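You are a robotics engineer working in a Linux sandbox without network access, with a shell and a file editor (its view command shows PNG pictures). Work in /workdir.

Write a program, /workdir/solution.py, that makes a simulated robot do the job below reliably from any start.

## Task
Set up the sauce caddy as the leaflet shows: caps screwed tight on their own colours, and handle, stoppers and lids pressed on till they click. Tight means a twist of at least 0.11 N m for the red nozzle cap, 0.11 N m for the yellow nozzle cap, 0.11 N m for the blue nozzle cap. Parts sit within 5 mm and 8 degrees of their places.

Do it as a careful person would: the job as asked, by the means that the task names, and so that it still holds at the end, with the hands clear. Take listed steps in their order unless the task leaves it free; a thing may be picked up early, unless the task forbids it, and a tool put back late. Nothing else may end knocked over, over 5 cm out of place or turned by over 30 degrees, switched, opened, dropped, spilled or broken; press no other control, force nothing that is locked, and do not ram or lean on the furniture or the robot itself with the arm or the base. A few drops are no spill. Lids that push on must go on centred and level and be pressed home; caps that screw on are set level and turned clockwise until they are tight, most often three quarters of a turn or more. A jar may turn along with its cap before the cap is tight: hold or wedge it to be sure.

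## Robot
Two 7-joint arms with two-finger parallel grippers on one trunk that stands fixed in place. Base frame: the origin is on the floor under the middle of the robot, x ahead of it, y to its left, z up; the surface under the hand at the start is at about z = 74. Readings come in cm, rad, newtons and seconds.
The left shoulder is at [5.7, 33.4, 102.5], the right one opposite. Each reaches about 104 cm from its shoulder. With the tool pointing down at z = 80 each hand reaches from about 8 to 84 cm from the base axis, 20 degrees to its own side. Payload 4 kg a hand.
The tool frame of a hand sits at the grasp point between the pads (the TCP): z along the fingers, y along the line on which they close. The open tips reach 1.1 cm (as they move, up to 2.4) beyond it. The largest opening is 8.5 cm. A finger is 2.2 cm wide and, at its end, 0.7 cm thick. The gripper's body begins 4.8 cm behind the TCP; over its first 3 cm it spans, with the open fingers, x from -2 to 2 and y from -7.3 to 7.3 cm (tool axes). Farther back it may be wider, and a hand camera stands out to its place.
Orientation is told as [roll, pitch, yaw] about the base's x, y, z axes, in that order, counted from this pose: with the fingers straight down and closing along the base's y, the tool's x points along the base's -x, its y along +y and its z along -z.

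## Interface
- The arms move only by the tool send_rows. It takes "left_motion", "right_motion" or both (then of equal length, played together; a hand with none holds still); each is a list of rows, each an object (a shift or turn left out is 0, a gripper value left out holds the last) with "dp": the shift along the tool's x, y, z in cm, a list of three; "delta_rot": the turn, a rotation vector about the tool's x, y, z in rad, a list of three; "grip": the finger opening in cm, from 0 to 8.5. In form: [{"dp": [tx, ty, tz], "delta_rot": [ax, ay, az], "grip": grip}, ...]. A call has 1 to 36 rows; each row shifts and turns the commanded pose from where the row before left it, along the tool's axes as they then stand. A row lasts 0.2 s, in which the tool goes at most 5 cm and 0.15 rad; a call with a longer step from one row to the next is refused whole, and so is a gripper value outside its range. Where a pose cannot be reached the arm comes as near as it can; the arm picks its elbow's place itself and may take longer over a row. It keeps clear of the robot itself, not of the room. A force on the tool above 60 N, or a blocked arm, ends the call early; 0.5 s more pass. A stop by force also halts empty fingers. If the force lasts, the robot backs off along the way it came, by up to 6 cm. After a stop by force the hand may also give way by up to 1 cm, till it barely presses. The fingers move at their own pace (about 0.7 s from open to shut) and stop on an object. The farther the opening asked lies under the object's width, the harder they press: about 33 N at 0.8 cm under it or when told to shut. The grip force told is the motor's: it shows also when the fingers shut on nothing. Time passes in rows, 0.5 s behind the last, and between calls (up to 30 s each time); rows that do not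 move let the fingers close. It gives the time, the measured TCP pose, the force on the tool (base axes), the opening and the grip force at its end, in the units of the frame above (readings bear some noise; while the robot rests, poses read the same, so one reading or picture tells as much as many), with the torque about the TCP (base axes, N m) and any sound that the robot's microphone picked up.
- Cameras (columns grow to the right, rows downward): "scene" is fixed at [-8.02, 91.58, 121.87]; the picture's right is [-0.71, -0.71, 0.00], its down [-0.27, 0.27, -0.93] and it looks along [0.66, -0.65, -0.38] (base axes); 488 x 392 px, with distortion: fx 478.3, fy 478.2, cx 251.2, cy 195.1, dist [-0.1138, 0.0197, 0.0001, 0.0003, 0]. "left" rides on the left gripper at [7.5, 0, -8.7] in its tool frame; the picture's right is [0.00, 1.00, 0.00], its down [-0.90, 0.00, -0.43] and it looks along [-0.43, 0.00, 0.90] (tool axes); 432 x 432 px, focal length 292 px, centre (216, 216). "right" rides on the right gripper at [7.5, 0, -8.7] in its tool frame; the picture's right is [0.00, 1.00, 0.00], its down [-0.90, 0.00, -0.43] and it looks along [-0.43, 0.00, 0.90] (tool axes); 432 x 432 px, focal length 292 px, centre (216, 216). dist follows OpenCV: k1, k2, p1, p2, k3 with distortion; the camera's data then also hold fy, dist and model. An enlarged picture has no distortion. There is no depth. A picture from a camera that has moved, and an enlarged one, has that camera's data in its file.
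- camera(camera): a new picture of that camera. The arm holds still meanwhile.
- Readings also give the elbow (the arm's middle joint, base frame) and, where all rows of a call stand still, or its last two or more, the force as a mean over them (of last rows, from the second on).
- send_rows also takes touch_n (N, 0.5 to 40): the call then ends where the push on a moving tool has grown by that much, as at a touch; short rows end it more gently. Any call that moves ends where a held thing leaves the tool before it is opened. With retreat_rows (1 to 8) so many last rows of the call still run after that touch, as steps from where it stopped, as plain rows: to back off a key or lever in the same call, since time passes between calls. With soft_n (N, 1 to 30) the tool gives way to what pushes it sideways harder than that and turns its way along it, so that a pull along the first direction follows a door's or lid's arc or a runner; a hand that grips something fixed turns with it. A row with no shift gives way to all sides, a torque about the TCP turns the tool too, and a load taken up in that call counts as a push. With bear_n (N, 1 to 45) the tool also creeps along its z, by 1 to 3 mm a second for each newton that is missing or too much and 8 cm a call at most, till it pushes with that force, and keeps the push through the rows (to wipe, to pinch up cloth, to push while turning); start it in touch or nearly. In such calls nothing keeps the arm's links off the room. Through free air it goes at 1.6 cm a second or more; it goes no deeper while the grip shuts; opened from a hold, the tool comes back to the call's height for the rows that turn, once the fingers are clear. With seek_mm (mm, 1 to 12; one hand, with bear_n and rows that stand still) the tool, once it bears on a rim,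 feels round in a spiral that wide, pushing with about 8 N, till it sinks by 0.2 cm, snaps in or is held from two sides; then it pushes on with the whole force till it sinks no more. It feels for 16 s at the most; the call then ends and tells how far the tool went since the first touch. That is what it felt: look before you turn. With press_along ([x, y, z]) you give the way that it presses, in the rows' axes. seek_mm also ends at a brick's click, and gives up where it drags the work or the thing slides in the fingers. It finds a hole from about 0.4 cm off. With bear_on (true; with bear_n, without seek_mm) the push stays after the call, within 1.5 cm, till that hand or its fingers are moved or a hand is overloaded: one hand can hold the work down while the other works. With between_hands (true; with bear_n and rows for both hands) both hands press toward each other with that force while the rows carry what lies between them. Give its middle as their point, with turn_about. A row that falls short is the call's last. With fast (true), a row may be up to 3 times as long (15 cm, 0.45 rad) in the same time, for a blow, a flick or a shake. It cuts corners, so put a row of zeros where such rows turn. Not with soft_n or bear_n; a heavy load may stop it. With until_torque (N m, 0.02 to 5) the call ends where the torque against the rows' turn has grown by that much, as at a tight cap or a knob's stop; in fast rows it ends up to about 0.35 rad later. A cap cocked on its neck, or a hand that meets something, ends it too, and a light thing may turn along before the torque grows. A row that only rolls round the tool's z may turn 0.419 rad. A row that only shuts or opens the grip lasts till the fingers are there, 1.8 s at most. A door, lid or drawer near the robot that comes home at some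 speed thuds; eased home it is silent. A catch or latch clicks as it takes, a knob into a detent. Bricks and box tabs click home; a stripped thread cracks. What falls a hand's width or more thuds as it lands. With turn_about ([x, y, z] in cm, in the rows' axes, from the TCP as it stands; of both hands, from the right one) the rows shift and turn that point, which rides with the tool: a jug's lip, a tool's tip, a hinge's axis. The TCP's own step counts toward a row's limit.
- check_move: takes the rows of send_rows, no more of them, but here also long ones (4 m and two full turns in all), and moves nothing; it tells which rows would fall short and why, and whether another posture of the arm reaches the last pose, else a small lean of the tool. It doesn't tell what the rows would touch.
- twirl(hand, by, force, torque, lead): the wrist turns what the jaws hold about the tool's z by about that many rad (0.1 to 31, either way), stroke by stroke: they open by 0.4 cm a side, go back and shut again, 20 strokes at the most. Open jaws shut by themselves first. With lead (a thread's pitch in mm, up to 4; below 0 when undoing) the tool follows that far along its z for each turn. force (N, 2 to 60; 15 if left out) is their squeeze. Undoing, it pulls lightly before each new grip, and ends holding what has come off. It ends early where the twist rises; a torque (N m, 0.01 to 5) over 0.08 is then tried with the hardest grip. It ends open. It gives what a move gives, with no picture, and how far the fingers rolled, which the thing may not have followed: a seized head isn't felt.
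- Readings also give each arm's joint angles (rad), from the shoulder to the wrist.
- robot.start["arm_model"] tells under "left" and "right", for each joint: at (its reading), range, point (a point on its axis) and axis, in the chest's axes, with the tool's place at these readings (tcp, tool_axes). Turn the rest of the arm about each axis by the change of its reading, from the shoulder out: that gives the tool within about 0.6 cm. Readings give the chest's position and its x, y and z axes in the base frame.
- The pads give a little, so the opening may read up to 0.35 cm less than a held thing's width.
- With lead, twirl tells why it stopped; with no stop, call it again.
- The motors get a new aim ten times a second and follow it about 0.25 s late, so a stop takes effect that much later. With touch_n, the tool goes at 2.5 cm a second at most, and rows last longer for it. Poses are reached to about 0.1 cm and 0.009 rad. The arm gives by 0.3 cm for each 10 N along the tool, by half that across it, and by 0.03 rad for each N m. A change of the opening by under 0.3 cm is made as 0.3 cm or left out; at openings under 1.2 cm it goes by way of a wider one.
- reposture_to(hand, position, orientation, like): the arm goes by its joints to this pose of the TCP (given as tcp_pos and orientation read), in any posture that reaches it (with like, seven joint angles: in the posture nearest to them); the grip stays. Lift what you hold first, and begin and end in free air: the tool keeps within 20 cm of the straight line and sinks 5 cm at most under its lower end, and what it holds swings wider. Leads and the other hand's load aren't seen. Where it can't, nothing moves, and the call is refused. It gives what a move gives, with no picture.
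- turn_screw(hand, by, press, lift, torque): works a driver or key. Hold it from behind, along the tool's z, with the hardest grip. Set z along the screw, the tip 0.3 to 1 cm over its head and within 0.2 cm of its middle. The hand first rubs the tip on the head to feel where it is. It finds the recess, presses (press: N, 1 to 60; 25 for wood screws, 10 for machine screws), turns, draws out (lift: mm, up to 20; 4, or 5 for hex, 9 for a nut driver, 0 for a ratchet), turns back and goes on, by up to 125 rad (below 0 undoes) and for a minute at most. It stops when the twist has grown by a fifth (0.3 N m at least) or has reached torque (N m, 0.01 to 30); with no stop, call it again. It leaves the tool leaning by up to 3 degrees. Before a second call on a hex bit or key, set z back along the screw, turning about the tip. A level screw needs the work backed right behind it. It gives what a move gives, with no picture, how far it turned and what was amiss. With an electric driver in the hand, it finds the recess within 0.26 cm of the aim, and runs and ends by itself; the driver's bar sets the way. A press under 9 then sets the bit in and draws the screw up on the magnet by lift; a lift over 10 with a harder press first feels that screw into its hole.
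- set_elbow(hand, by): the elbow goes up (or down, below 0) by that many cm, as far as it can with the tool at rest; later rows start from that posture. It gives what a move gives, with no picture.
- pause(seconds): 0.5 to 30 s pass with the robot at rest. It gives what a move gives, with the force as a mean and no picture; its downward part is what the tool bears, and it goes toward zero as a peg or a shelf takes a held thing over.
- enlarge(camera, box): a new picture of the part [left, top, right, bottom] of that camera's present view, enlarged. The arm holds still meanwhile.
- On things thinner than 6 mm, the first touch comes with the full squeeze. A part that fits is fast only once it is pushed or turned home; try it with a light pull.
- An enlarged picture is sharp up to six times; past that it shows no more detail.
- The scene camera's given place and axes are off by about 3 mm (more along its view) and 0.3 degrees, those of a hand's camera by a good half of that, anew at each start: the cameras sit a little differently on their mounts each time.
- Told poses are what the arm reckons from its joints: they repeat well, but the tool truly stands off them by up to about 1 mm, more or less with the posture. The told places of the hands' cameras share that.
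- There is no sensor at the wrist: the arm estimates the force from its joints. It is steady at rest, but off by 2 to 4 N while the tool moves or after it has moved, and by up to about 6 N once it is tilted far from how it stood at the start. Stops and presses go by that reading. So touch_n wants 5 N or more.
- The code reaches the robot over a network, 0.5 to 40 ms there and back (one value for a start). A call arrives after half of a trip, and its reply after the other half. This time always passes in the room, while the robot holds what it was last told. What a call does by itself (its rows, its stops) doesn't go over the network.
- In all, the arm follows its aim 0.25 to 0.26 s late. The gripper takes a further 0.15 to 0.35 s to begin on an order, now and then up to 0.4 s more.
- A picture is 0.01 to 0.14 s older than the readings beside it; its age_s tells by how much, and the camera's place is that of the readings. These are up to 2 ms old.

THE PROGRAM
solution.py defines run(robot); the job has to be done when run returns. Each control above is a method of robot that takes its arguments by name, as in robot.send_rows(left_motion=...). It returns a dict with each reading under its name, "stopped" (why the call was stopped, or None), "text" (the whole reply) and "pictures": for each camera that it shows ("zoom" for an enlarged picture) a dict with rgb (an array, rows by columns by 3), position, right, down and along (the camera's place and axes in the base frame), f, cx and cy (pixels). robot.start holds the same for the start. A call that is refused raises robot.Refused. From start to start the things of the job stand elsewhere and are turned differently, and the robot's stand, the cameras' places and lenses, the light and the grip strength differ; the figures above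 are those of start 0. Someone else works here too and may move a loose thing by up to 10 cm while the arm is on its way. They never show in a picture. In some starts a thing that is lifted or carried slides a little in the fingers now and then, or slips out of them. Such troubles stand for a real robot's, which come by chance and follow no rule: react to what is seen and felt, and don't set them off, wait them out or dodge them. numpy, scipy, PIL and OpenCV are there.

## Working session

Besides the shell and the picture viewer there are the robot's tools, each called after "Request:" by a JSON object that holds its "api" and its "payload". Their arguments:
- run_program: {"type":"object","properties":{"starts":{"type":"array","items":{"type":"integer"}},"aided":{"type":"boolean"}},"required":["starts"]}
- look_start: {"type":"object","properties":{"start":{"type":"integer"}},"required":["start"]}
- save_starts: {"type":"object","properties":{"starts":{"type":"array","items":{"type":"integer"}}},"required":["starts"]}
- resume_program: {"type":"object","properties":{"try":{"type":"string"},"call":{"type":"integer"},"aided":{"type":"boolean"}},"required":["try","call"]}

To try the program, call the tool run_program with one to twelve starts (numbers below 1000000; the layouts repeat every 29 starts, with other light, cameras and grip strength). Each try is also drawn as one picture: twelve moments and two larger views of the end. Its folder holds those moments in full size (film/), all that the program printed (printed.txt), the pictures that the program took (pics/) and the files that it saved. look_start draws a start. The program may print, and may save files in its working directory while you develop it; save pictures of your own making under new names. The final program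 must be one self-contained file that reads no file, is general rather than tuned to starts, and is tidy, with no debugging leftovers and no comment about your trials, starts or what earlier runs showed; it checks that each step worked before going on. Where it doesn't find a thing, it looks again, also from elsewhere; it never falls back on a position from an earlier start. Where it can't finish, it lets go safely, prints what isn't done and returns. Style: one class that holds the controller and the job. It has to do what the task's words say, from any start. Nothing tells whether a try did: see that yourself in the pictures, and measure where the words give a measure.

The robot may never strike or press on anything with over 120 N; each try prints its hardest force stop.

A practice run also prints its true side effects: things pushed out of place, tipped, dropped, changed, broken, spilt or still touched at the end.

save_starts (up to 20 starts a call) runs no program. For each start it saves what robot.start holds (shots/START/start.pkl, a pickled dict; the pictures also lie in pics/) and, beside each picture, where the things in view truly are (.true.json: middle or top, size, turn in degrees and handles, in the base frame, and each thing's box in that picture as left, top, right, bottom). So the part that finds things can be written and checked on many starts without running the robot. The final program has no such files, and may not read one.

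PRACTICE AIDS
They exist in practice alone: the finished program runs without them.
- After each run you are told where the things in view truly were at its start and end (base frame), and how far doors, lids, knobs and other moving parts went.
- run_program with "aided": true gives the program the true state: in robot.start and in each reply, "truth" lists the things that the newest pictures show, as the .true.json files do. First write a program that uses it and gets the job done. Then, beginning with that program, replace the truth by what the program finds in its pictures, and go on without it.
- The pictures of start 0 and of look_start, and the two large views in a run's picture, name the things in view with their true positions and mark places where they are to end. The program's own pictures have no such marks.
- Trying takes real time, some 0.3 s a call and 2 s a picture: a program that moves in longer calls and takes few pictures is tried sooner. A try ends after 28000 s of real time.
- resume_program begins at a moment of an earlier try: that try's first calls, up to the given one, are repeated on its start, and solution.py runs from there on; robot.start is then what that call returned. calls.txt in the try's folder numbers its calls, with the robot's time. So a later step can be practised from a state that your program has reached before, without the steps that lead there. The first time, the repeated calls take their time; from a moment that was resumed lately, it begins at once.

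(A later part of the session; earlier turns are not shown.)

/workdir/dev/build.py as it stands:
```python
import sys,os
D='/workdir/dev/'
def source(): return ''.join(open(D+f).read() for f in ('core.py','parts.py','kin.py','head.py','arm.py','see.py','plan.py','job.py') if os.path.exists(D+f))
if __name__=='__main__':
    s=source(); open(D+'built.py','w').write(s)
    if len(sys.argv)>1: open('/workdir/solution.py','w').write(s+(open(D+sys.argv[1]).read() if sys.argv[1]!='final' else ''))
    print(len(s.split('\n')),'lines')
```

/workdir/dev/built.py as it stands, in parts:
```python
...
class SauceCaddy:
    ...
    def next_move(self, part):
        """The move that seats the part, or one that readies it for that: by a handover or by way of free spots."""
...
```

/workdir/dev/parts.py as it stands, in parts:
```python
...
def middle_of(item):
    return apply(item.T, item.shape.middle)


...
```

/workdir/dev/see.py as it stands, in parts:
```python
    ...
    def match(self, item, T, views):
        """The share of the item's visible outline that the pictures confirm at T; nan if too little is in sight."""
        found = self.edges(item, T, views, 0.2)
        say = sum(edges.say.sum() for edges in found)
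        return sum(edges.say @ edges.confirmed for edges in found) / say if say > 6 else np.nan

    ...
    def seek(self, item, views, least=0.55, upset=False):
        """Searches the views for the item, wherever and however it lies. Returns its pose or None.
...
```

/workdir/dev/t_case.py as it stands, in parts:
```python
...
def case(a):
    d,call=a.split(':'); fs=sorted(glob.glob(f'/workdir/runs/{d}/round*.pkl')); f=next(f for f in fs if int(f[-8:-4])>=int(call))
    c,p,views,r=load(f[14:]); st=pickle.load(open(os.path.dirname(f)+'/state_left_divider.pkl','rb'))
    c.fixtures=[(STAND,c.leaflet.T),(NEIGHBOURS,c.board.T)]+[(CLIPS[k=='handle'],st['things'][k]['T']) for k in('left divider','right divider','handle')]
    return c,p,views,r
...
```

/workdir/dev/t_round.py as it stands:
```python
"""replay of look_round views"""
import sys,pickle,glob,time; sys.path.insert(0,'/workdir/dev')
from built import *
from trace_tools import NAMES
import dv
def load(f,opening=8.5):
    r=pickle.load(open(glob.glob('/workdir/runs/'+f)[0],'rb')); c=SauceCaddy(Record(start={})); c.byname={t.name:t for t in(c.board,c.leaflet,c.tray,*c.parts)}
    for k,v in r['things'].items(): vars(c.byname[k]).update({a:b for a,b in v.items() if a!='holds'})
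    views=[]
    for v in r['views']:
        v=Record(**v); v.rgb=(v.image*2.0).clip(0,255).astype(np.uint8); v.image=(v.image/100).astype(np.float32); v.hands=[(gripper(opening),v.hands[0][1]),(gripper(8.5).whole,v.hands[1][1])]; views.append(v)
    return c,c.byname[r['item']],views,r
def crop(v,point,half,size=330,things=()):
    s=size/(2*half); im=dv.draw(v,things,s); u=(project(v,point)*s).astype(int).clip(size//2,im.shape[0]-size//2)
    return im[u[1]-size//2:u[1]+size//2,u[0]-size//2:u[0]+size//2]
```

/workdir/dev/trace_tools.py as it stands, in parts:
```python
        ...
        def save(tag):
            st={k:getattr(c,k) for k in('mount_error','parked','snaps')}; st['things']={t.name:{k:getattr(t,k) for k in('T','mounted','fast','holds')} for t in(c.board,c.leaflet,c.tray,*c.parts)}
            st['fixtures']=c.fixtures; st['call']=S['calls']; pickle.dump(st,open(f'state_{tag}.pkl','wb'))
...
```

Request:
{"api": "run_program", "payload": {"starts": [29,31,32,34,35,36,38,40,41,44,45,48], "aided": true}}

```text
start 29: the program ran to its end; ended at 639 s after 414 calls; force stops 0; side effects: none; picture: runs/022_start29/film.png
truly, at the start (base frame, cm): short orange divider middle [73.5, -6.3, 76.8], turned -78.0 degrees; short orange divider middle [76.5, -21.0, 76.8], turned -78.0 degrees; chilli sauce bottle middle [56.2, 42.6, 80.7], turned 176.0 degrees; peanut sauce bottle middle [58.0, 61.0, 76.5], turned 12.0 degrees; sweet soy sauce bottle middle [52.5, 23.3, 80.7], turned -32.0 degrees; green topping jar middle [52.4, -8.6, 78.2], turned -112.0 degrees; pink topping jar middle [64.5, -17.3, 78.2], turned -157.0 degrees; steel pepper shaker middle [66.9, -27.0, 79.2], turned 90.0 degrees; black carrying handle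 middle [69.6, -14.7, 81.0], turned -78.0 degrees; red nozzle cap middle [40.1, 10.8, 76.6], turned -121.0 degrees; red tip stopper middle [50.1, 4.9, 75.8], turned -8.0 degrees; yellow nozzle cap middle [43.7, 18.1, 76.9], turned 10.0 degrees; yellow tip stopper middle [50.0, 49.7, 75.8], turned 8.0 degrees; blue nozzle cap middle [43.5, 33.6, 76.9], turned 74.0 degrees; blue tip stopper middle [65.0, 41.9, 75.8], turned -81.0 degrees; green jar lid middle [54.9, -34.4, 75.4], turned -40.0 degrees
truly, at the end (base frame, cm): short orange divider middle [71.6, -6.6, 75.9], turned -79.0 degrees; short orange divider middle [58.9, 13.2, 77.2], turned -168.0 degrees; chilli sauce bottle middle [56.2, 42.6, 80.7], turned 176.0 degrees; peanut sauce bottle middle [58.0, 61.0, 76.5], turned 12.0 degrees; sweet soy sauce bottle middle [52.5, 23.3, 80.7], turned -32.0 degrees; green topping jar middle [52.4, -8.6, 78.2], turned -112.0 degrees; pink topping jar middle [64.5, -17.3, 78.2], turned -157.0 degrees; steel pepper shaker middle [66.9, -27.0, 79.2], turned 90.0 degrees; black carrying handle middle [59.5, 10.2, 81.4], turned -78.0 degrees; red nozzle cap middle [40.1, 10.8, 76.6], turned -121.0 degrees; red tip stopper middle [50.1, 4.9, 75.8], turned -8.0 degrees; yellow nozzle cap middle [43.7, 18.1, 76.9], turned 10.0 degrees; yellow tip stopper middle [50.0, 49.7, 75.8], turned 8.0 degrees; blue nozzle cap middle [43.5, 33.6, 76.9], turned 74.0 degrees; blue tip stopper middle [65.0, 41.9, 75.8], turned -81.0 degrees; green jar lid middle [54.9, -34.4, 75.4], turned -40.0 degrees
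Setback: no grasp takes the right divider to its place.
Setback: no grasp takes the right divider to its place.
Setback: no grasp takes the right divider to its place.
Setback: no grasp takes the right divider to its place.
Setback: the handle slipped out of the hand.
real 781 s, robot 639 s, calls 414

start 31: the program ran to its end; ended at 324 s after 231 calls; force stops 0; side effects: none; picture: runs/022_start31/film.png
truly, at the start (base frame, cm): short orange divider middle [74.4, -23.5, 76.8], turned -77.0 degrees; short orange divider middle [77.7, -38.1, 76.8], turned -77.0 degrees; chilli sauce bottle middle [37.9, 15.6, 80.7], turned 9.0 degrees; peanut sauce bottle middle [50.9, 27.5, 80.7], turned -138.0 degrees; sweet soy sauce bottle middle [60.3, 11.4, 80.7], turned -96.0 degrees; green topping jar middle [53.0, -32.7, 78.2], turned 84.0 degrees; pink topping jar middle [64.4, -39.2, 78.2], turned 117.0 degrees; steel pepper shaker middle [67.1, -45.8, 79.2], turned -172.0 degrees; black carrying handle middle [70.7, -32.0, 81.0], turned -77.0 degrees; red nozzle cap middle [61.4, 39.9, 76.1], turned 74.0 degrees; red tip stopper middle [51.1, -24.3, 75.8], turned 58.0 degrees; yellow nozzle cap middle [43.4, 0.4, 76.9], turned 113.0 degrees; yellow tip stopper middle [43.4, 27.5, 75.8], turned 85.0 degrees; blue nozzle cap middle [33.9, 22.7, 76.6], turned 63.0 degrees; blue tip stopper middle [35.9, 31.9, 75.0], turned -84.0 degrees; green jar lid middle [55.0, -41.7, 75.6], turned -114.0 degrees
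truly, at the end (base frame, cm): short orange divider middle [60.7, -10.2, 77.2], turned -167.0 degrees; short orange divider middle [59.3, -4.4, 77.2], turned 13.0 degrees; chilli sauce bottle middle [37.9, 15.6, 80.7], turned 9.0 degrees; peanut sauce bottle middle [50.9, 27.5, 80.7], turned -138.0 degrees; sweet soy sauce bottle middle [60.3, 11.4, 80.7], turned -96.0 degrees; green topping jar middle [53.0, -32.7, 78.2], turned 84.0 degrees; pink topping jar middle [64.4, -39.2, 78.2], turned 117.0 degrees; steel pepper shaker middle [67.1, -45.8, 79.2], turned -172.0 degrees; black carrying handle middle [60.0, -7.3, 81.4], turned -77.0 degrees; red nozzle cap middle [61.4, 39.9, 76.1], turned 74.0 degrees; red tip stopper middle [51.1, -24.3, 75.8], turned 58.0 degrees; yellow nozzle cap middle [43.4, 0.4, 76.9], turned 113.0 degrees; yellow tip stopper middle [43.4, 27.5, 75.8], turned 85.0 degrees; blue nozzle cap middle [33.9, 22.7, 76.6], turned 63.0 degrees; blue tip stopper middle [35.9, 31.9, 75.0], turned -84.0 degrees; green jar lid middle [55.1, -41.7, 75.6], turned -114.0 degrees
real 422 s, robot 324 s, calls 231

start 32: the program ran to its end; ended at 1181 s after 774 calls; force stops 0; side effects: none; picture: runs/022_start32/film.png
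truly, at the start (base frame, cm): short orange divider middle [73.1, -6.1, 76.8], turned -75.0 degrees; short orange divider middle [76.9, -20.6, 76.8], turned -75.0 degrees; chilli sauce bottle middle [41.4, 58.3, 76.4], turned -165.0 degrees; peanut sauce bottle middle [73.9, 41.5, 76.4], turned 100.0 degrees; sweet soy sauce bottle middle [60.7, 25.2, 80.7], turned 34.0 degrees; green topping jar middle [47.0, 4.3, 78.2], turned -119.0 degrees; pink topping jar middle [65.2, -18.5, 78.2], turned 21.0 degrees; steel pepper shaker middle [66.9, -27.2, 79.2], turned 95.0 degrees; black carrying handle middle [69.6, -14.7, 81.0], turned -75.0 degrees; red nozzle cap middle [35.3, 23.6, 76.7], turned -116.0 degrees; red tip stopper middle [66.4, 15.4, 75.8], turned -173.0 degrees; yellow nozzle cap middle [45.5, 12.6, 76.9], turned 153.0 degrees; yellow tip stopper middle [40.2, 42.9, 75.8], turned 73.0 degrees; blue nozzle cap middle [44.9, 32.3, 76.9], turned -117.0 degrees; blue tip stopper middle [52.9, 38.1, 75.8], turned -166.0 degrees; green jar lid middle [57.5, -18.1, 75.6], turned 108.0 degrees
truly, at the end (base frame, cm): short orange divider middle [57.0, 8.5, 77.2], turned -169.0 degrees; short orange divider middle [58.3, 2.6, 77.2], turned -169.0 degrees; chilli sauce bottle middle [41.4, 58.3, 76.4], turned -165.0 degrees; peanut sauce bottle middle [73.9, 41.5, 76.4], turned 100.0 degrees; sweet soy sauce bottle middle [60.7, 25.2, 80.7], turned 34.0 degrees; green topping jar middle [47.0, 4.3, 78.2], turned -119.0 degrees; pink topping jar middle [65.2, -18.5, 78.2], turned 21.0 degrees; steel pepper shaker middle [66.9, -27.3, 79.2], turned 95.0 degrees; black carrying handle middle [66.9, -9.7, 77.1], turned -76.0 degrees; red nozzle cap middle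 [35.2, 23.5, 76.6], turned -117.0 degrees; red tip stopper middle [66.4, 15.4, 75.8], turned -173.0 degrees; yellow nozzle cap middle [45.5, 12.6, 76.9], turned 153.0 degrees; yellow tip stopper middle [40.2, 42.8, 75.8], turned 73.0 degrees; blue nozzle cap middle [44.9, 32.3, 76.9], turned -117.0 degrees; blue tip stopper middle [52.9, 38.0, 75.8], turned -166.0 degrees; green jar lid middle [57.5, -18.2, 75.6], turned 108.0 degrees
Setback: the fingers missed the right divider.
Setback: the handle does not go into its place.
Setback: the handle does not go into its place.
Setback: the handle does not go into its place.
Setback: the handle does not go into its place.
real 1929 s, robot 1181 s, calls 774

start 34: the program ran to its end; ended at 873 s after 523 calls; force stops 0; side effects: none; picture: runs/022_start34/film.png
truly, at the start (base frame, cm): short orange divider middle [68.3, -17.7, 76.8], turned -91.0 degrees; short orange divider middle [68.1, -32.7, 76.8], turned -91.0 degrees; chilli sauce bottle middle [69.2, 27.6, 80.7], turned -165.0 degrees; peanut sauce bottle middle [81.6, 37.2, 76.3], turned 86.0 degrees; sweet soy sauce bottle middle [63.6, 19.3, 80.7], turned -14.0 degrees; green topping jar middle [69.6, 4.1, 78.2], turned -81.0 degrees; pink topping jar middle [52.5, -40.1, 78.2], turned 0.0 degrees; steel pepper shaker middle [41.5, -32.3, 79.2], turned 158.0 degrees; black carrying handle middle [62.7, -25.1, 81.0], turned -91.0 degrees; red nozzle cap middle [46.5, 42.5, 76.9], turned -69.0 degrees; red tip stopper middle [44.9, 14.0, 75.8], turned -177.0 degrees; yellow nozzle cap middle [46.3, 2.3, 76.9], turned -79.0 degrees; yellow tip stopper middle [40.1, 39.6, 75.0], turned -94.0 degrees; blue nozzle cap middle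 [41.2, 19.5, 76.9], turned -75.0 degrees; blue tip stopper middle [62.2, 41.9, 75.8], turned 123.0 degrees; green jar lid middle [57.3, -30.2, 75.6], turned -54.0 degrees
truly, at the end (base frame, cm): short orange divider middle [69.4, -17.7, 76.8], turned -90.0 degrees; chilli sauce bottle middle [69.4, 27.6, 80.7], turned -164.0 degrees; peanut sauce bottle middle [81.6, 37.2, 76.3], turned 86.0 degrees; sweet soy sauce bottle middle [64.0, 19.2, 80.7], turned -13.0 degrees; green topping jar middle [70.3, 4.1, 78.2], turned -80.0 degrees; pink topping jar middle [53.9, -40.4, 78.2], turned 1.0 degrees; steel pepper shaker middle [42.8, -32.8, 79.2], turned 159.0 degrees; black carrying handle middle [58.9, 1.3, 81.4], turned 90.0 degrees; red nozzle cap middle [46.5, 42.1, 76.9], turned -68.0 degrees; red tip stopper middle [45.5, 13.6, 75.8], turned -176.0 degrees; yellow nozzle cap middle [47.0, 1.9, 76.9], turned -78.0 degrees; yellow tip stopper middle [40.1, 39.6, 75.0], turned -94.0 degrees; blue nozzle cap middle [41.6, 19.0, 76.9], turned -74.0 degrees; blue tip stopper middle [62.2, 41.8, 75.8], turned 124.0 degrees; pink jar lid middle [44.0, -13.8, 75.6], turned 95.0 degrees; teal sauce caddy middle [58.9, 1.3, 77.0], turned -90.0 degrees
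Setback: no grasp takes the left divider to its place.
Setback: no grasp takes the left divider to its place.
Setback: the fingers missed the left divider.
Setback: no grasp takes the left divider to its place.
Setback: no grasp takes the right divider to its place.
Setback: no grasp takes the right divider to its place.
Setback: the right divider is nowhere to be seen.
Setback: no grasp takes the right divider to its place.
real 1059 s, robot 873 s, calls 523

start 35: the program ran to its end; ended at 690 s after 450 calls; force stops 0; side effects: none; picture: runs/022_start35/film.png
truly, at the start (base frame, cm): short orange divider middle [55.6, -24.7, 76.8], turned -92.0 degrees; short orange divider middle [55.0, -39.7, 76.8], turned -92.0 degrees; chilli sauce bottle middle [70.0, 23.2, 76.3], turned 83.0 degrees; peanut sauce bottle middle [44.1, 28.9, 80.7], turned 157.0 degrees; sweet soy sauce bottle middle [54.3, 12.9, 80.7], turned 133.0 degrees; green topping jar middle [56.8, -10.0, 78.2], turned 41.0 degrees; pink topping jar middle [34.7, -44.4, 78.2], turned 177.0 degrees; steel pepper shaker middle [41.8, -38.2, 79.2], turned 68.0 degrees; black carrying handle middle [49.8, -32.0, 81.0], turned -92.0 degrees; red nozzle cap middle [27.9, 9.3, 76.6], turned 126.0 degrees; red tip stopper middle [56.4, 1.4, 75.8], turned -51.0 degrees; yellow nozzle cap middle [40.4, 10.7, 76.9], turned -18.0 degrees; yellow tip stopper middle [31.8, 35.4, 75.8], turned -94.0 degrees; blue nozzle cap middle [27.0, 1.1, 76.5], turned -86.0 degrees; blue tip stopper middle [52.6, 35.8, 75.8], turned -37.0 degrees; green jar lid middle [32.4, -35.6, 75.6], turned -172.0 degrees
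truly, at the end (base frame, cm): short orange divider middle [61.1, -24.8, 74.2], turned -92.0 degrees; short orange divider middle [46.1, -2.4, 77.2], turned -2.0 degrees; chilli sauce bottle middle [70.0, 23.2, 76.3], turned 83.0 degrees; peanut sauce bottle middle [44.1, 28.9, 80.7], turned 157.0 degrees; sweet soy sauce bottle middle [54.3, 12.9, 80.7], turned 133.0 degrees; green topping jar middle [56.8, -10.0, 78.2], turned 41.0 degrees; pink topping jar middle [34.7, -44.4, 78.2], turned 177.0 degrees; steel pepper shaker middle [41.8, -38.2, 79.2], turned 67.0 degrees; black carrying handle middle [46.0, -5.4, 81.4], turned 88.0 degrees; red nozzle cap middle [27.9, 9.3, 76.6], turned 127.0 degrees; red tip stopper middle [56.4, 1.4, 75.8], turned -51.0 degrees; yellow nozzle cap middle [40.4, 10.7, 76.9], turned -18.0 degrees; yellow tip stopper middle [31.8, 35.4, 75.8], turned -94.0 degrees; blue nozzle cap middle [27.0, 1.1, 76.5], turned -86.0 degrees; blue tip stopper middle [52.6, 35.8, 75.8], turned -37.0 degrees; green jar lid middle [32.4, -35.6, 75.6], turned -172.0 degrees
Setback: the right arm fell short of a pose.
Setback: no grasp takes the right divider to its place.
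Setback: no grasp takes the right divider to its place.
Setback: no grasp takes the right divider to its place.
real 894 s, robot 690 s, calls 450

start 36: the program ran to its end; ended at 366 s after 267 calls; force stops 0; side effects: none; picture: runs/022_start36/film.png
truly, at the start (base frame, cm): short orange divider middle [56.8, -19.0, 76.8], turned -86.0 degrees; short orange divider middle [57.8, -33.9, 76.8], turned -86.0 degrees; chilli sauce bottle middle [33.1, 38.6, 80.7], turned 174.0 degrees; peanut sauce bottle middle [26.2, 27.5, 80.7], turned 41.0 degrees; sweet soy sauce bottle middle [47.6, 17.7, 80.7], turned -15.0 degrees; green topping jar middle [44.4, -19.5, 78.2], turned -143.0 degrees; pink topping jar middle [37.3, -47.8, 76.4], turned 8.0 degrees; steel pepper shaker middle [43.9, -42.5, 79.2], turned 161.0 degrees; black carrying handle middle [51.8, -26.8, 81.0], turned -86.0 degrees; red nozzle cap middle [58.0, 28.5, 76.6], turned 176.0 degrees; red tip stopper middle [53.4, 23.3, 75.8], turned 26.0 degrees; yellow nozzle cap middle [54.5, 6.7, 76.9], turned 99.0 degrees; yellow tip stopper middle [35.3, 27.2, 75.8], turned 76.0 degrees; blue nozzle cap middle [26.5, 0.3, 76.7], turned 57.0 degrees; green jar lid middle [28.4, -26.1, 75.4], turned 24.0 degrees; pink jar lid middle [31.3, -9.4, 75.6], turned 65.0 degrees
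truly, at the end (base frame, cm): short orange divider middle [45.4, -3.8, 77.2], turned -176.0 degrees; short orange divider middle [44.9, 2.2, 77.2], turned -176.0 degrees; chilli sauce bottle middle [33.1, 38.6, 80.7], turned 174.0 degrees; peanut sauce bottle middle [26.2, 27.5, 80.7], turned 41.0 degrees; sweet soy sauce bottle middle [47.6, 17.7, 80.7], turned -15.0 degrees; green topping jar middle [44.4, -19.5, 78.2], turned -143.0 degrees; pink topping jar middle [37.3, -47.8, 76.4], turned 8.0 degrees; steel pepper shaker middle [43.9, -42.5, 79.2], turned 161.0 degrees; black carrying handle middle [45.1, -0.8, 81.4], turned 94.0 degrees; yellow nozzle cap middle [54.5, 6.7, 76.9], turned 99.0 degrees; yellow tip stopper middle [35.3, 27.2, 75.8], turned 76.0 degrees; blue nozzle cap middle [26.5, 0.3, 76.7], turned 57.0 degrees; blue tip stopper middle [26.3, 39.7, 75.8], turned 108.0 degrees; green jar lid middle [28.4, -26.1, 75.4], turned 24.0 degrees; pink jar lid middle [31.3, -9.4, 75.6], turned 65.0 degrees; teal sauce caddy middle [45.1, -0.8, 77.0], turned -86.0 degrees
real 496 s, robot 366 s, calls 267

start 38: the program ran to its end; ended at 599 s after 362 calls; force stops 0; side effects: none; picture: runs/022_start38/film.png
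truly, at the start (base frame, cm): short orange divider middle [71.3, -27.2, 76.8], turned -86.0 degrees; short orange divider middle [72.3, -42.1, 76.8], turned -86.0 degrees; chilli sauce bottle middle [63.4, 17.2, 80.7], turned 153.0 degrees; peanut sauce bottle middle [42.9, 21.8, 80.7], turned -28.0 degrees; sweet soy sauce bottle middle [51.0, 4.5, 80.7], turned -171.0 degrees; green topping jar middle [53.6, -29.2, 78.2], turned 19.0 degrees; pink topping jar middle [45.5, -45.4, 78.2], turned -171.0 degrees; steel pepper shaker middle [60.3, -48.5, 79.2], turned -178.0 degrees; black carrying handle middle [66.3, -35.0, 81.0], turned -86.0 degrees; red nozzle cap middle [42.6, 14.0, 76.9], turned -166.0 degrees; red tip stopper middle [71.2, -1.5, 75.8], turned -47.0 degrees; yellow nozzle cap middle [44.2, -10.4, 76.9], turned 69.0 degrees; yellow tip stopper middle [43.8, 27.6, 75.8], turned 4.0 degrees; blue nozzle cap middle [42.9, 6.3, 76.9], turned 76.0 degrees; blue tip stopper middle [59.9, 34.7, 74.8], turned -176.0 degrees; green jar lid middle [44.4, -37.3, 75.6], turned 165.0 degrees
truly, at the end (base frame, cm): short orange divider middle [69.3, -27.2, 75.9], turned -86.0 degrees; short orange divider middle [59.5, -5.8, 77.2], turned 4.0 degrees; chilli sauce bottle middle [63.4, 17.2, 80.7], turned 153.0 degrees; peanut sauce bottle middle [42.9, 21.8, 80.7], turned -28.0 degrees; sweet soy sauce bottle middle [51.0, 4.5, 80.7], turned -171.0 degrees; green topping jar middle [53.6, -29.2, 78.2], turned 19.0 degrees; pink topping jar middle [45.5, -45.4, 78.2], turned -171.0 degrees; steel pepper shaker middle [60.3, -48.5, 79.2], turned -178.0 degrees; black carrying handle middle [59.7, -8.8, 81.4], turned 94.0 degrees; red nozzle cap middle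 [42.6, 14.0, 76.9], turned -166.0 degrees; yellow nozzle cap middle [44.2, -10.4, 76.9], turned 69.0 degrees; yellow tip stopper middle [43.8, 27.6, 75.8], turned 4.0 degrees; blue nozzle cap middle [42.9, 6.3, 76.9], turned 76.0 degrees; blue tip stopper middle [59.9, 34.7, 74.8], turned -176.0 degrees; green jar lid middle [44.4, -37.3, 75.6], turned 165.0 degrees; pink jar lid middle [49.5, -19.9, 75.6], turned 64.0 degrees
Setback: no grasp takes the right divider to its place.
Setback: no grasp takes the right divider to its place.
Setback: no grasp takes the right divider to its place.
Setback: no grasp takes the right divider to its place.
real 683 s, robot 599 s, calls 362

start 40: the program ran to its end; ended at 636 s after 386 calls; force stops 0; side effects: none; picture: runs/022_start40/film.png
truly, at the start (base frame, cm): short orange divider middle [75.7, -20.7, 76.8], turned -76.0 degrees; short orange divider middle [79.4, -35.2, 76.8], turned -76.0 degrees; chilli sauce bottle middle [38.7, 14.7, 80.7], turned -85.0 degrees; peanut sauce bottle middle [74.0, 33.6, 76.4], turned 98.0 degrees; sweet soy sauce bottle middle [71.0, 1.1, 80.7], turned -157.0 degrees; green topping jar middle [64.4, -18.6, 78.2], turned 55.0 degrees; pink topping jar middle [62.1, -41.5, 78.2], turned -166.0 degrees; steel pepper shaker middle [53.9, -41.6, 79.2], turned 12.0 degrees; black carrying handle middle [72.2, -29.3, 81.0], turned -76.0 degrees; red nozzle cap middle [45.8, 25.7, 76.9], turned -179.0 degrees; red tip stopper middle [49.6, 4.2, 75.8], turned -112.0 degrees; yellow nozzle cap middle [58.0, 9.1, 76.9], turned 30.0 degrees; yellow tip stopper middle [51.2, 35.0, 75.8], turned -6.0 degrees; blue nozzle cap middle [60.8, 40.3, 76.5],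 turned -78.0 degrees; blue tip stopper middle [46.3, 20.9, 75.8], turned -132.0 degrees; green jar lid middle [43.9, -13.6, 75.4], turned 145.0 degrees
truly, at the end (base frame, cm): short orange divider middle [73.9, -21.2, 75.9], turned -76.0 degrees; short orange divider middle [60.3, -1.9, 77.2], turned -166.0 degrees; chilli sauce bottle middle [38.7, 14.7, 80.7], turned -85.0 degrees; peanut sauce bottle middle [74.0, 33.6, 76.4], turned 98.0 degrees; sweet soy sauce bottle middle [71.0, 1.1, 80.7], turned -157.0 degrees; green topping jar middle [64.4, -18.6, 78.2], turned 55.0 degrees; pink topping jar middle [62.1, -41.5, 78.2], turned -166.0 degrees; steel pepper shaker middle [53.9, -41.6, 79.2], turned 12.0 degrees; black carrying handle middle [61.0, -4.8, 81.4], turned 104.0 degrees; red nozzle cap middle [45.8, 25.7, 76.9], turned -179.0 degrees; red tip stopper middle [49.6, 4.2, 75.8], turned -112.0 degrees; yellow nozzle cap middle [58.0, 9.1, 76.9], turned 30.0 degrees; yellow tip stopper middle [51.2, 35.0, 75.8], turned -6.0 degrees; blue nozzle cap middle [60.8, 40.3, 76.5], turned -78.0 degrees; blue tip stopper middle [46.3, 20.9, 75.8], turned -132.0 degrees; green jar lid middle [43.9, -13.6, 75.4], turned 145.0 degrees
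Setback: no grasp takes the right divider to its place.
Setback: no grasp takes the right divider to its place.
Setback: no grasp takes the right divider to its place.
Setback: no grasp takes the right divider to its place.
real 761 s, robot 636 s, calls 386

start 41: the program ran to its end; ended at 823 s after 513 calls; force stops 0; side effects: none; picture: runs/022_start41/film.png
truly, at the start (base frame, cm): short orange divider middle [78.7, -17.0, 76.8], turned -78.0 degrees; short orange divider middle [81.9, -31.6, 76.8], turned -78.0 degrees; chilli sauce bottle middle [62.3, 28.6, 80.7], turned -157.0 degrees; peanut sauce bottle middle [45.3, 19.4, 80.7], turned -114.0 degrees; sweet soy sauce bottle middle [59.2, 14.6, 80.7], turned 29.0 degrees; green topping jar middle [63.6, -18.2, 78.2], turned -43.0 degrees; pink topping jar middle [58.9, -41.7, 78.2], turned -20.0 degrees; steel pepper shaker middle [50.1, -14.9, 79.2], turned -10.0 degrees; black carrying handle middle [74.9, -25.5, 81.0], turned -78.0 degrees; red nozzle cap middle [45.5, 10.2, 76.9], turned 176.0 degrees; red tip stopper middle [53.2, 12.9, 75.8], turned -111.0 degrees; yellow nozzle cap middle [54.2, -5.7, 76.9], turned -140.0 degrees; yellow tip stopper middle [40.9, 35.4, 75.8], turned 0.0 degrees; blue nozzle cap middle [71.0, 37.8, 76.6], turned -24.0 degrees; blue tip stopper middle [41.2, 41.7, 75.0], turned 47.0 degrees; green jar lid middle [51.5, -31.5, 75.3], turned -125.0 degrees
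truly, at the end (base frame, cm): short orange divider middle [81.8, -16.4, 74.9], turned -77.0 degrees; short orange divider middle [84.7, -31.0, 75.0], turned -78.0 degrees; chilli sauce bottle middle [62.3, 28.6, 80.7], turned -157.0 degrees; peanut sauce bottle middle [45.3, 19.4, 80.7], turned -114.0 degrees; sweet soy sauce bottle middle [59.2, 14.6, 80.7], turned 29.0 degrees; green topping jar middle [63.6, -18.2, 78.2], turned -43.0 degrees; pink topping jar middle [58.9, -41.7, 78.2], turned -20.0 degrees; steel pepper shaker middle [50.1, -14.9, 79.2], turned -10.0 degrees; black carrying handle middle [64.4, -0.7, 81.4], turned -77.0 degrees; red nozzle cap middle [45.5, 10.2, 76.9], turned 176.0 degrees; red tip stopper middle [53.2, 12.9, 75.8], turned -111.0 degrees; yellow nozzle cap middle [54.2, -5.7, 76.9], turned -140.0 degrees; yellow tip stopper middle [40.9, 35.4, 75.8], turned 0.0 degrees; blue nozzle cap middle [71.0, 37.8, 76.6], turned -24.0 degrees; blue tip stopper middle [41.2, 41.7, 75.0], turned 47.0 degrees; green jar lid middle [51.5, -31.5, 75.3], turned -125.0 degrees
Setback: no grasp takes the left divider to its place.
Setback: no grasp takes the left divider to its place.
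Setback: no grasp takes the left divider to its place.
Setback: no grasp takes the left divider to its place.
Setback: no grasp takes the right divider to its place.
Setback: no grasp takes the right divider to its place.
Setback: no grasp takes the right divider to its place.
Setback: no grasp takes the right divider to its place.
real 969 s, robot 823 s, calls 513

start 44: the program ran to its end; ended at 979 s after 547 calls; force stops 0; side effects: none; picture: runs/022_start44/film.png
truly, at the start (base frame, cm): short orange divider middle [66.3, -37.2, 76.8], turned -97.0 degrees; short orange divider middle [64.6, -52.1, 76.8], turned -97.0 degrees; chilli sauce bottle middle [45.7, 21.1, 80.7], turned -56.0 degrees; peanut sauce bottle middle [84.5, 7.3, 76.3], turned -101.0 degrees; sweet soy sauce bottle middle [67.9, -26.7, 80.7], turned -83.0 degrees; green topping jar middle [56.4, -31.6, 78.2], turned 175.0 degrees; pink topping jar middle [41.1, -27.5, 78.2], turned -46.0 degrees; steel pepper shaker middle [56.5, -57.1, 79.2], turned -37.0 degrees; black carrying handle middle [60.0, -44.0, 81.0], turned -97.0 degrees; red nozzle cap middle [62.2, 23.1, 76.9], turned -140.0 degrees; red tip stopper middle [47.5, -4.6, 75.8], turned -26.0 degrees; yellow nozzle cap middle [53.8, -2.1, 76.9], turned 119.0 degrees; yellow tip stopper middle [51.9, 15.4, 75.8], turned 84.0 degrees; blue nozzle cap middle [40.9, -5.5, 76.6], turned 6.0 degrees; blue tip stopper middle [62.6, 14.3, 75.8], turned 77.0 degrees; green jar lid middle [37.3, -35.1, 75.4], turned -107.0 degrees
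truly, at the end (base frame, cm): short orange divider middle [64.0, -36.9, 75.8], turned -98.0 degrees; short orange divider middle [62.4, -51.8, 75.8], turned -97.0 degrees; chilli sauce bottle middle [45.7, 21.0, 80.7], turned -56.0 degrees; peanut sauce bottle middle [84.5, 7.3, 76.3], turned -101.0 degrees; sweet soy sauce bottle middle [67.9, -26.7, 80.7], turned -83.0 degrees; green topping jar middle [56.4, -31.6, 78.2], turned 175.0 degrees; pink topping jar middle [41.1, -27.5, 78.2], turned -46.0 degrees; steel pepper shaker middle [56.5, -57.1, 79.2], turned -37.0 degrees; black carrying handle middle [58.2, -17.1, 81.4], turned -97.0 degrees; red nozzle cap middle [62.2, 23.1, 76.9], turned -140.0 degrees; red tip stopper middle [47.5, -4.6, 75.8], turned -26.0 degrees; yellow nozzle cap middle [53.8, -2.1, 76.9], turned 119.0 degrees; yellow tip stopper middle [51.9, 15.4, 75.8], turned 84.0 degrees; blue nozzle cap middle [40.9, -5.5, 76.6], turned 6.0 degrees; blue tip stopper middle [62.6, 14.3, 75.8], turned 77.0 degrees; green jar lid middle [37.3, -35.1, 75.4], turned -107.0 degrees
Setback: no grasp takes the left divider to its place.
Setback: no grasp takes the left divider to its place.
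Setback: no grasp takes the left divider to its place.
Setback: no grasp takes the left divider to its place.
Setback: no grasp takes the right divider to its place.
Setback: no grasp takes the right divider to its place.
Setback: no grasp takes the right divider to its place.
Setback: no grasp takes the right divider to its place.
real 1182 s, robot 979 s, calls 547

start 45: the program ran to its end; ended at 285 s after 213 calls; force stops 0; side effects: none; picture: runs/022_start45/film.png
truly, at the start (base frame, cm): short orange divider middle [66.5, -24.4, 76.8], turned -85.0 degrees; short orange divider middle [67.8, -39.3, 76.8], turned -85.0 degrees; chilli sauce bottle middle [62.7, 19.2, 80.7], turned 174.0 degrees; peanut sauce bottle middle [40.9, 28.4, 80.7], turned -124.0 degrees; sweet soy sauce bottle middle [41.8, 0.9, 80.7], turned 69.0 degrees; green topping jar middle [40.1, -13.0, 78.2], turned -164.0 degrees; pink topping jar middle [43.3, -35.4, 78.2], turned 83.0 degrees; steel pepper shaker middle [55.1, -39.8, 79.2], turned 78.0 degrees; black carrying handle middle [61.7, -32.3, 81.0], turned -85.0 degrees; red nozzle cap middle [42.3, 36.7, 76.5], turned 112.0 degrees; red tip stopper middle [64.2, -9.8, 75.8], turned 18.0 degrees; yellow nozzle cap middle [40.2, 7.9, 76.9], turned 0.0 degrees; yellow tip stopper middle [48.1, 25.3, 75.8], turned -145.0 degrees; blue nozzle cap middle [55.2, 30.6, 76.9], turned -40.0 degrees; blue tip stopper middle [34.4, 32.3, 75.8], turned -50.0 degrees; green jar lid middle [52.8, -48.5, 75.6], turned -107.0 degrees
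truly, at the end (base frame, cm): short orange divider middle [54.8, -9.3, 77.2], turned 5.0 degrees; short orange divider middle [54.3, -3.3, 77.2], turned 5.0 degrees; chilli sauce bottle middle [62.7, 19.2, 80.7], turned 174.0 degrees; peanut sauce bottle middle [40.9, 28.4, 80.7], turned -124.0 degrees; sweet soy sauce bottle middle [41.8, 0.9, 80.7], turned 69.0 degrees; green topping jar middle [40.1, -13.0, 78.2], turned -164.0 degrees; black carrying handle middle [54.5, -6.3, 81.4], turned 95.0 degrees; red nozzle cap middle [42.3, 36.7, 76.5], turned 112.0 degrees; red tip stopper middle [64.2, -9.8, 75.8], turned 18.0 degrees; yellow nozzle cap middle [40.2, 7.9, 76.9], turned 0.0 degrees; yellow tip stopper middle [48.1, 25.3, 75.8], turned -145.0 degrees; blue nozzle cap middle [55.2, 30.6, 76.9], turned -40.0 degrees; blue tip stopper middle [34.4, 32.3, 75.8], turned -50.0 degrees; pink jar lid middle [50.3, -25.1, 75.6], turned -42.0 degrees; teal sauce caddy middle [54.5, -6.3, 77.0], turned -85.0 degrees; white drying board middle [52.5, -6.5, 75.5], turned -85.0 degrees
real 338 s, robot 285 s, calls 213

start 48: the program ran to its end; ended at 397 s after 293 calls; force stops 0; side effects: none; picture: runs/022_start48/film.png
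truly, at the start (base frame, cm): short orange divider middle [59.6, -26.9, 76.8], turned -93.0 degrees; short orange divider middle [58.9, -41.9, 76.8], turned -93.0 degrees; chilli sauce bottle middle [38.8, 32.0, 80.7], turned -32.0 degrees; peanut sauce bottle middle [51.3, 22.6, 80.7], turned 12.0 degrees; sweet soy sauce bottle middle [35.4, -2.0, 80.7], turned 97.0 degrees; green topping jar middle [48.4, -20.7, 78.2], turned -96.0 degrees; pink topping jar middle [47.3, -31.5, 78.2], turned -39.0 degrees; steel pepper shaker middle [37.7, -37.9, 79.2], turned -102.0 degrees; black carrying handle middle [53.7, -34.2, 81.0], turned -93.0 degrees; red nozzle cap middle [53.3, 33.7, 76.9], turned -46.0 degrees; red tip stopper middle [36.3, -11.2, 75.8], turned -162.0 degrees; yellow nozzle cap middle [52.6, 12.3, 76.9], turned 83.0 degrees; yellow tip stopper middle [36.1, 17.2, 75.8], turned 82.0 degrees; blue nozzle cap middle [39.3, 24.0, 76.9], turned 11.0 degrees; blue tip stopper middle [34.0, 6.5, 75.8], turned -71.0 degrees; green jar lid middle [33.8, -47.2, 75.6], turned -141.0 degrees
truly, at the end (base frame, cm): short orange divider middle [49.8, -10.4, 77.2], turned -2.0 degrees; short orange divider middle [50.1, -4.4, 77.2], turned 178.0 degrees; chilli sauce bottle middle [38.8, 32.0, 80.7], turned -32.0 degrees; peanut sauce bottle middle [51.3, 22.6, 80.7], turned 12.0 degrees; sweet soy sauce bottle middle [35.4, -2.0, 80.7], turned 97.0 degrees; green topping jar middle [48.4, -20.7, 78.2], turned -96.0 degrees; pink topping jar middle [47.3, -31.5, 78.2], turned -39.0 degrees; steel pepper shaker middle [37.7, -37.9, 79.2], turned -102.0 degrees; black carrying handle middle [50.0, -7.4, 81.4], turned -93.0 degrees; red nozzle cap middle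 [53.3, 33.7, 76.9], turned -46.0 degrees; red tip stopper middle [36.3, -11.2, 75.8], turned -162.0 degrees; yellow nozzle cap middle [52.6, 12.3, 76.9], turned 83.0 degrees; yellow tip stopper middle [36.1, 17.2, 75.8], turned 82.0 degrees; blue nozzle cap middle [39.3, 24.0, 76.9], turned 11.0 degrees; blue tip stopper middle [34.0, 6.5, 75.8], turned -71.0 degrees; green jar lid middle [33.8, -47.2, 75.6], turned -141.0 degrees
real 524 s, robot 397 s, calls 293
```

```bash
cd /workdir/dev; python3 build.py final; grep -H "slipped" ../runs/0{15,16,17,18,19,20,22}*/printed.txt | sed 's#../runs/##; s#/printed.txt:Setback: the##; s# slipped out of the hand.##' | tr '\n' ';'; export OMP_NUM_THREADS=1; python3 - <<'E'
from t_case import *
import re
ims=[]
for n in (29,34,35,38,40,41,44):
    L=open(f'/workdir/runs/022_start{n}/log.txt').read().split('\n'); call=0; seen=set()
    for l in L:
        m=re.match(r'\s*#(\d+)',l)
        if m: call=int(m[1])
        if '= seek' in l: sk=l.strip()
        m=re.search(r'! next_move.*takes the (\w+)',l)
        if m and m[1] not in seen:
            seen.add(m[1]); c,p,views,r=case(f'022_start{n}:{call-1}'); p.T=c.seek(p,views,.55,True)
            print(f'022_start{n}:{call-1}',sk, (inverse(c.board.T)@p.T)[:3,2].round(2))
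            ims.append(crop(views[1],middle_of(p),90,330,[(p.shape,p.T)]))
ims+=[0*ims[0]]*(-len(ims)%4)
dv.Image.fromarray(np.vstack([np.hstack(ims[i:i+4]) for i in range(0,len(ims),4)])).save('/tmp/a.png')
E
```

```text
1795 lines
016_start0 soy bottle;016_start7 right divider;018_start14 left divider;018_start14 soy bottle;018_start14 red stopper;018_start7 left divider;018_start9 peanut bottle;019_start4 handle;022_start29 handle;022_start29:118 = seek right divider q0.91 [73.28 -6.29 76.88|t62 y-168] err -0.04,-0.05,0.03 t118/117 1.6s [-0.88  0.   -0.47]
022_start34:74 = seek left divider q0.92 [67.87 -32.71 76.99|t61 y179] err 0.02,0.04,0.11 t119/116 2.5s [-0.87  0.01 -0.49]
022_start34:246 = seek left divider q0.86 [69.42 -17.64 74.80|t0 y0] err 0.02,0.06,0.00 t0/0 1.5s [-0.7  -0.01  0.71]
022_start35:244 = seek right divider q0.82 [59.10 -24.81 74.22|t88 y-2] err -0.00,-0.09,0.08 t88/90 1.4s [-1.  0.  0.]
022_start38:126 = seek right divider q0.92 [71.10 -27.14 76.81|t63 y-176] err 0.03,-0.06,-0.00 t117/116 1.5s [-0.89 -0.   -0.46]
022_start40:123 = seek right divider q0.92 [75.55 -20.69 76.95|t61 y-166] err -0.05,-0.02,0.08 t119/117 1.6s [-0.88  0.   -0.48]
022_start41:73 = seek left divider q0.90 [82.88 -31.35 75.50|t77 y13] err 0.08,0.08,0.07 t103/99 1.5s [ 0.98  0.   -0.22]
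022_start41:288 = seek right divider q0.91 [80.11 -16.68 75.92|t65 y13] err 0.07,0.13,0.17 t115/112 2.9s [ 0.9   0.01 -0.43]
022_start44:73 = seek left divider q0.92 [64.28 -52.12 76.84|t62 y173] err 0.02,0.00,0.02 t118/116 1.4s [-0.89  0.   -0.46]
022_start44:275 = seek right divider q0.92 [66.06 -37.32 76.83|t63 y174] err -0.01,-0.02,0.01 t117/116 1.3s [-0.89 -0.01 -0.46]
```

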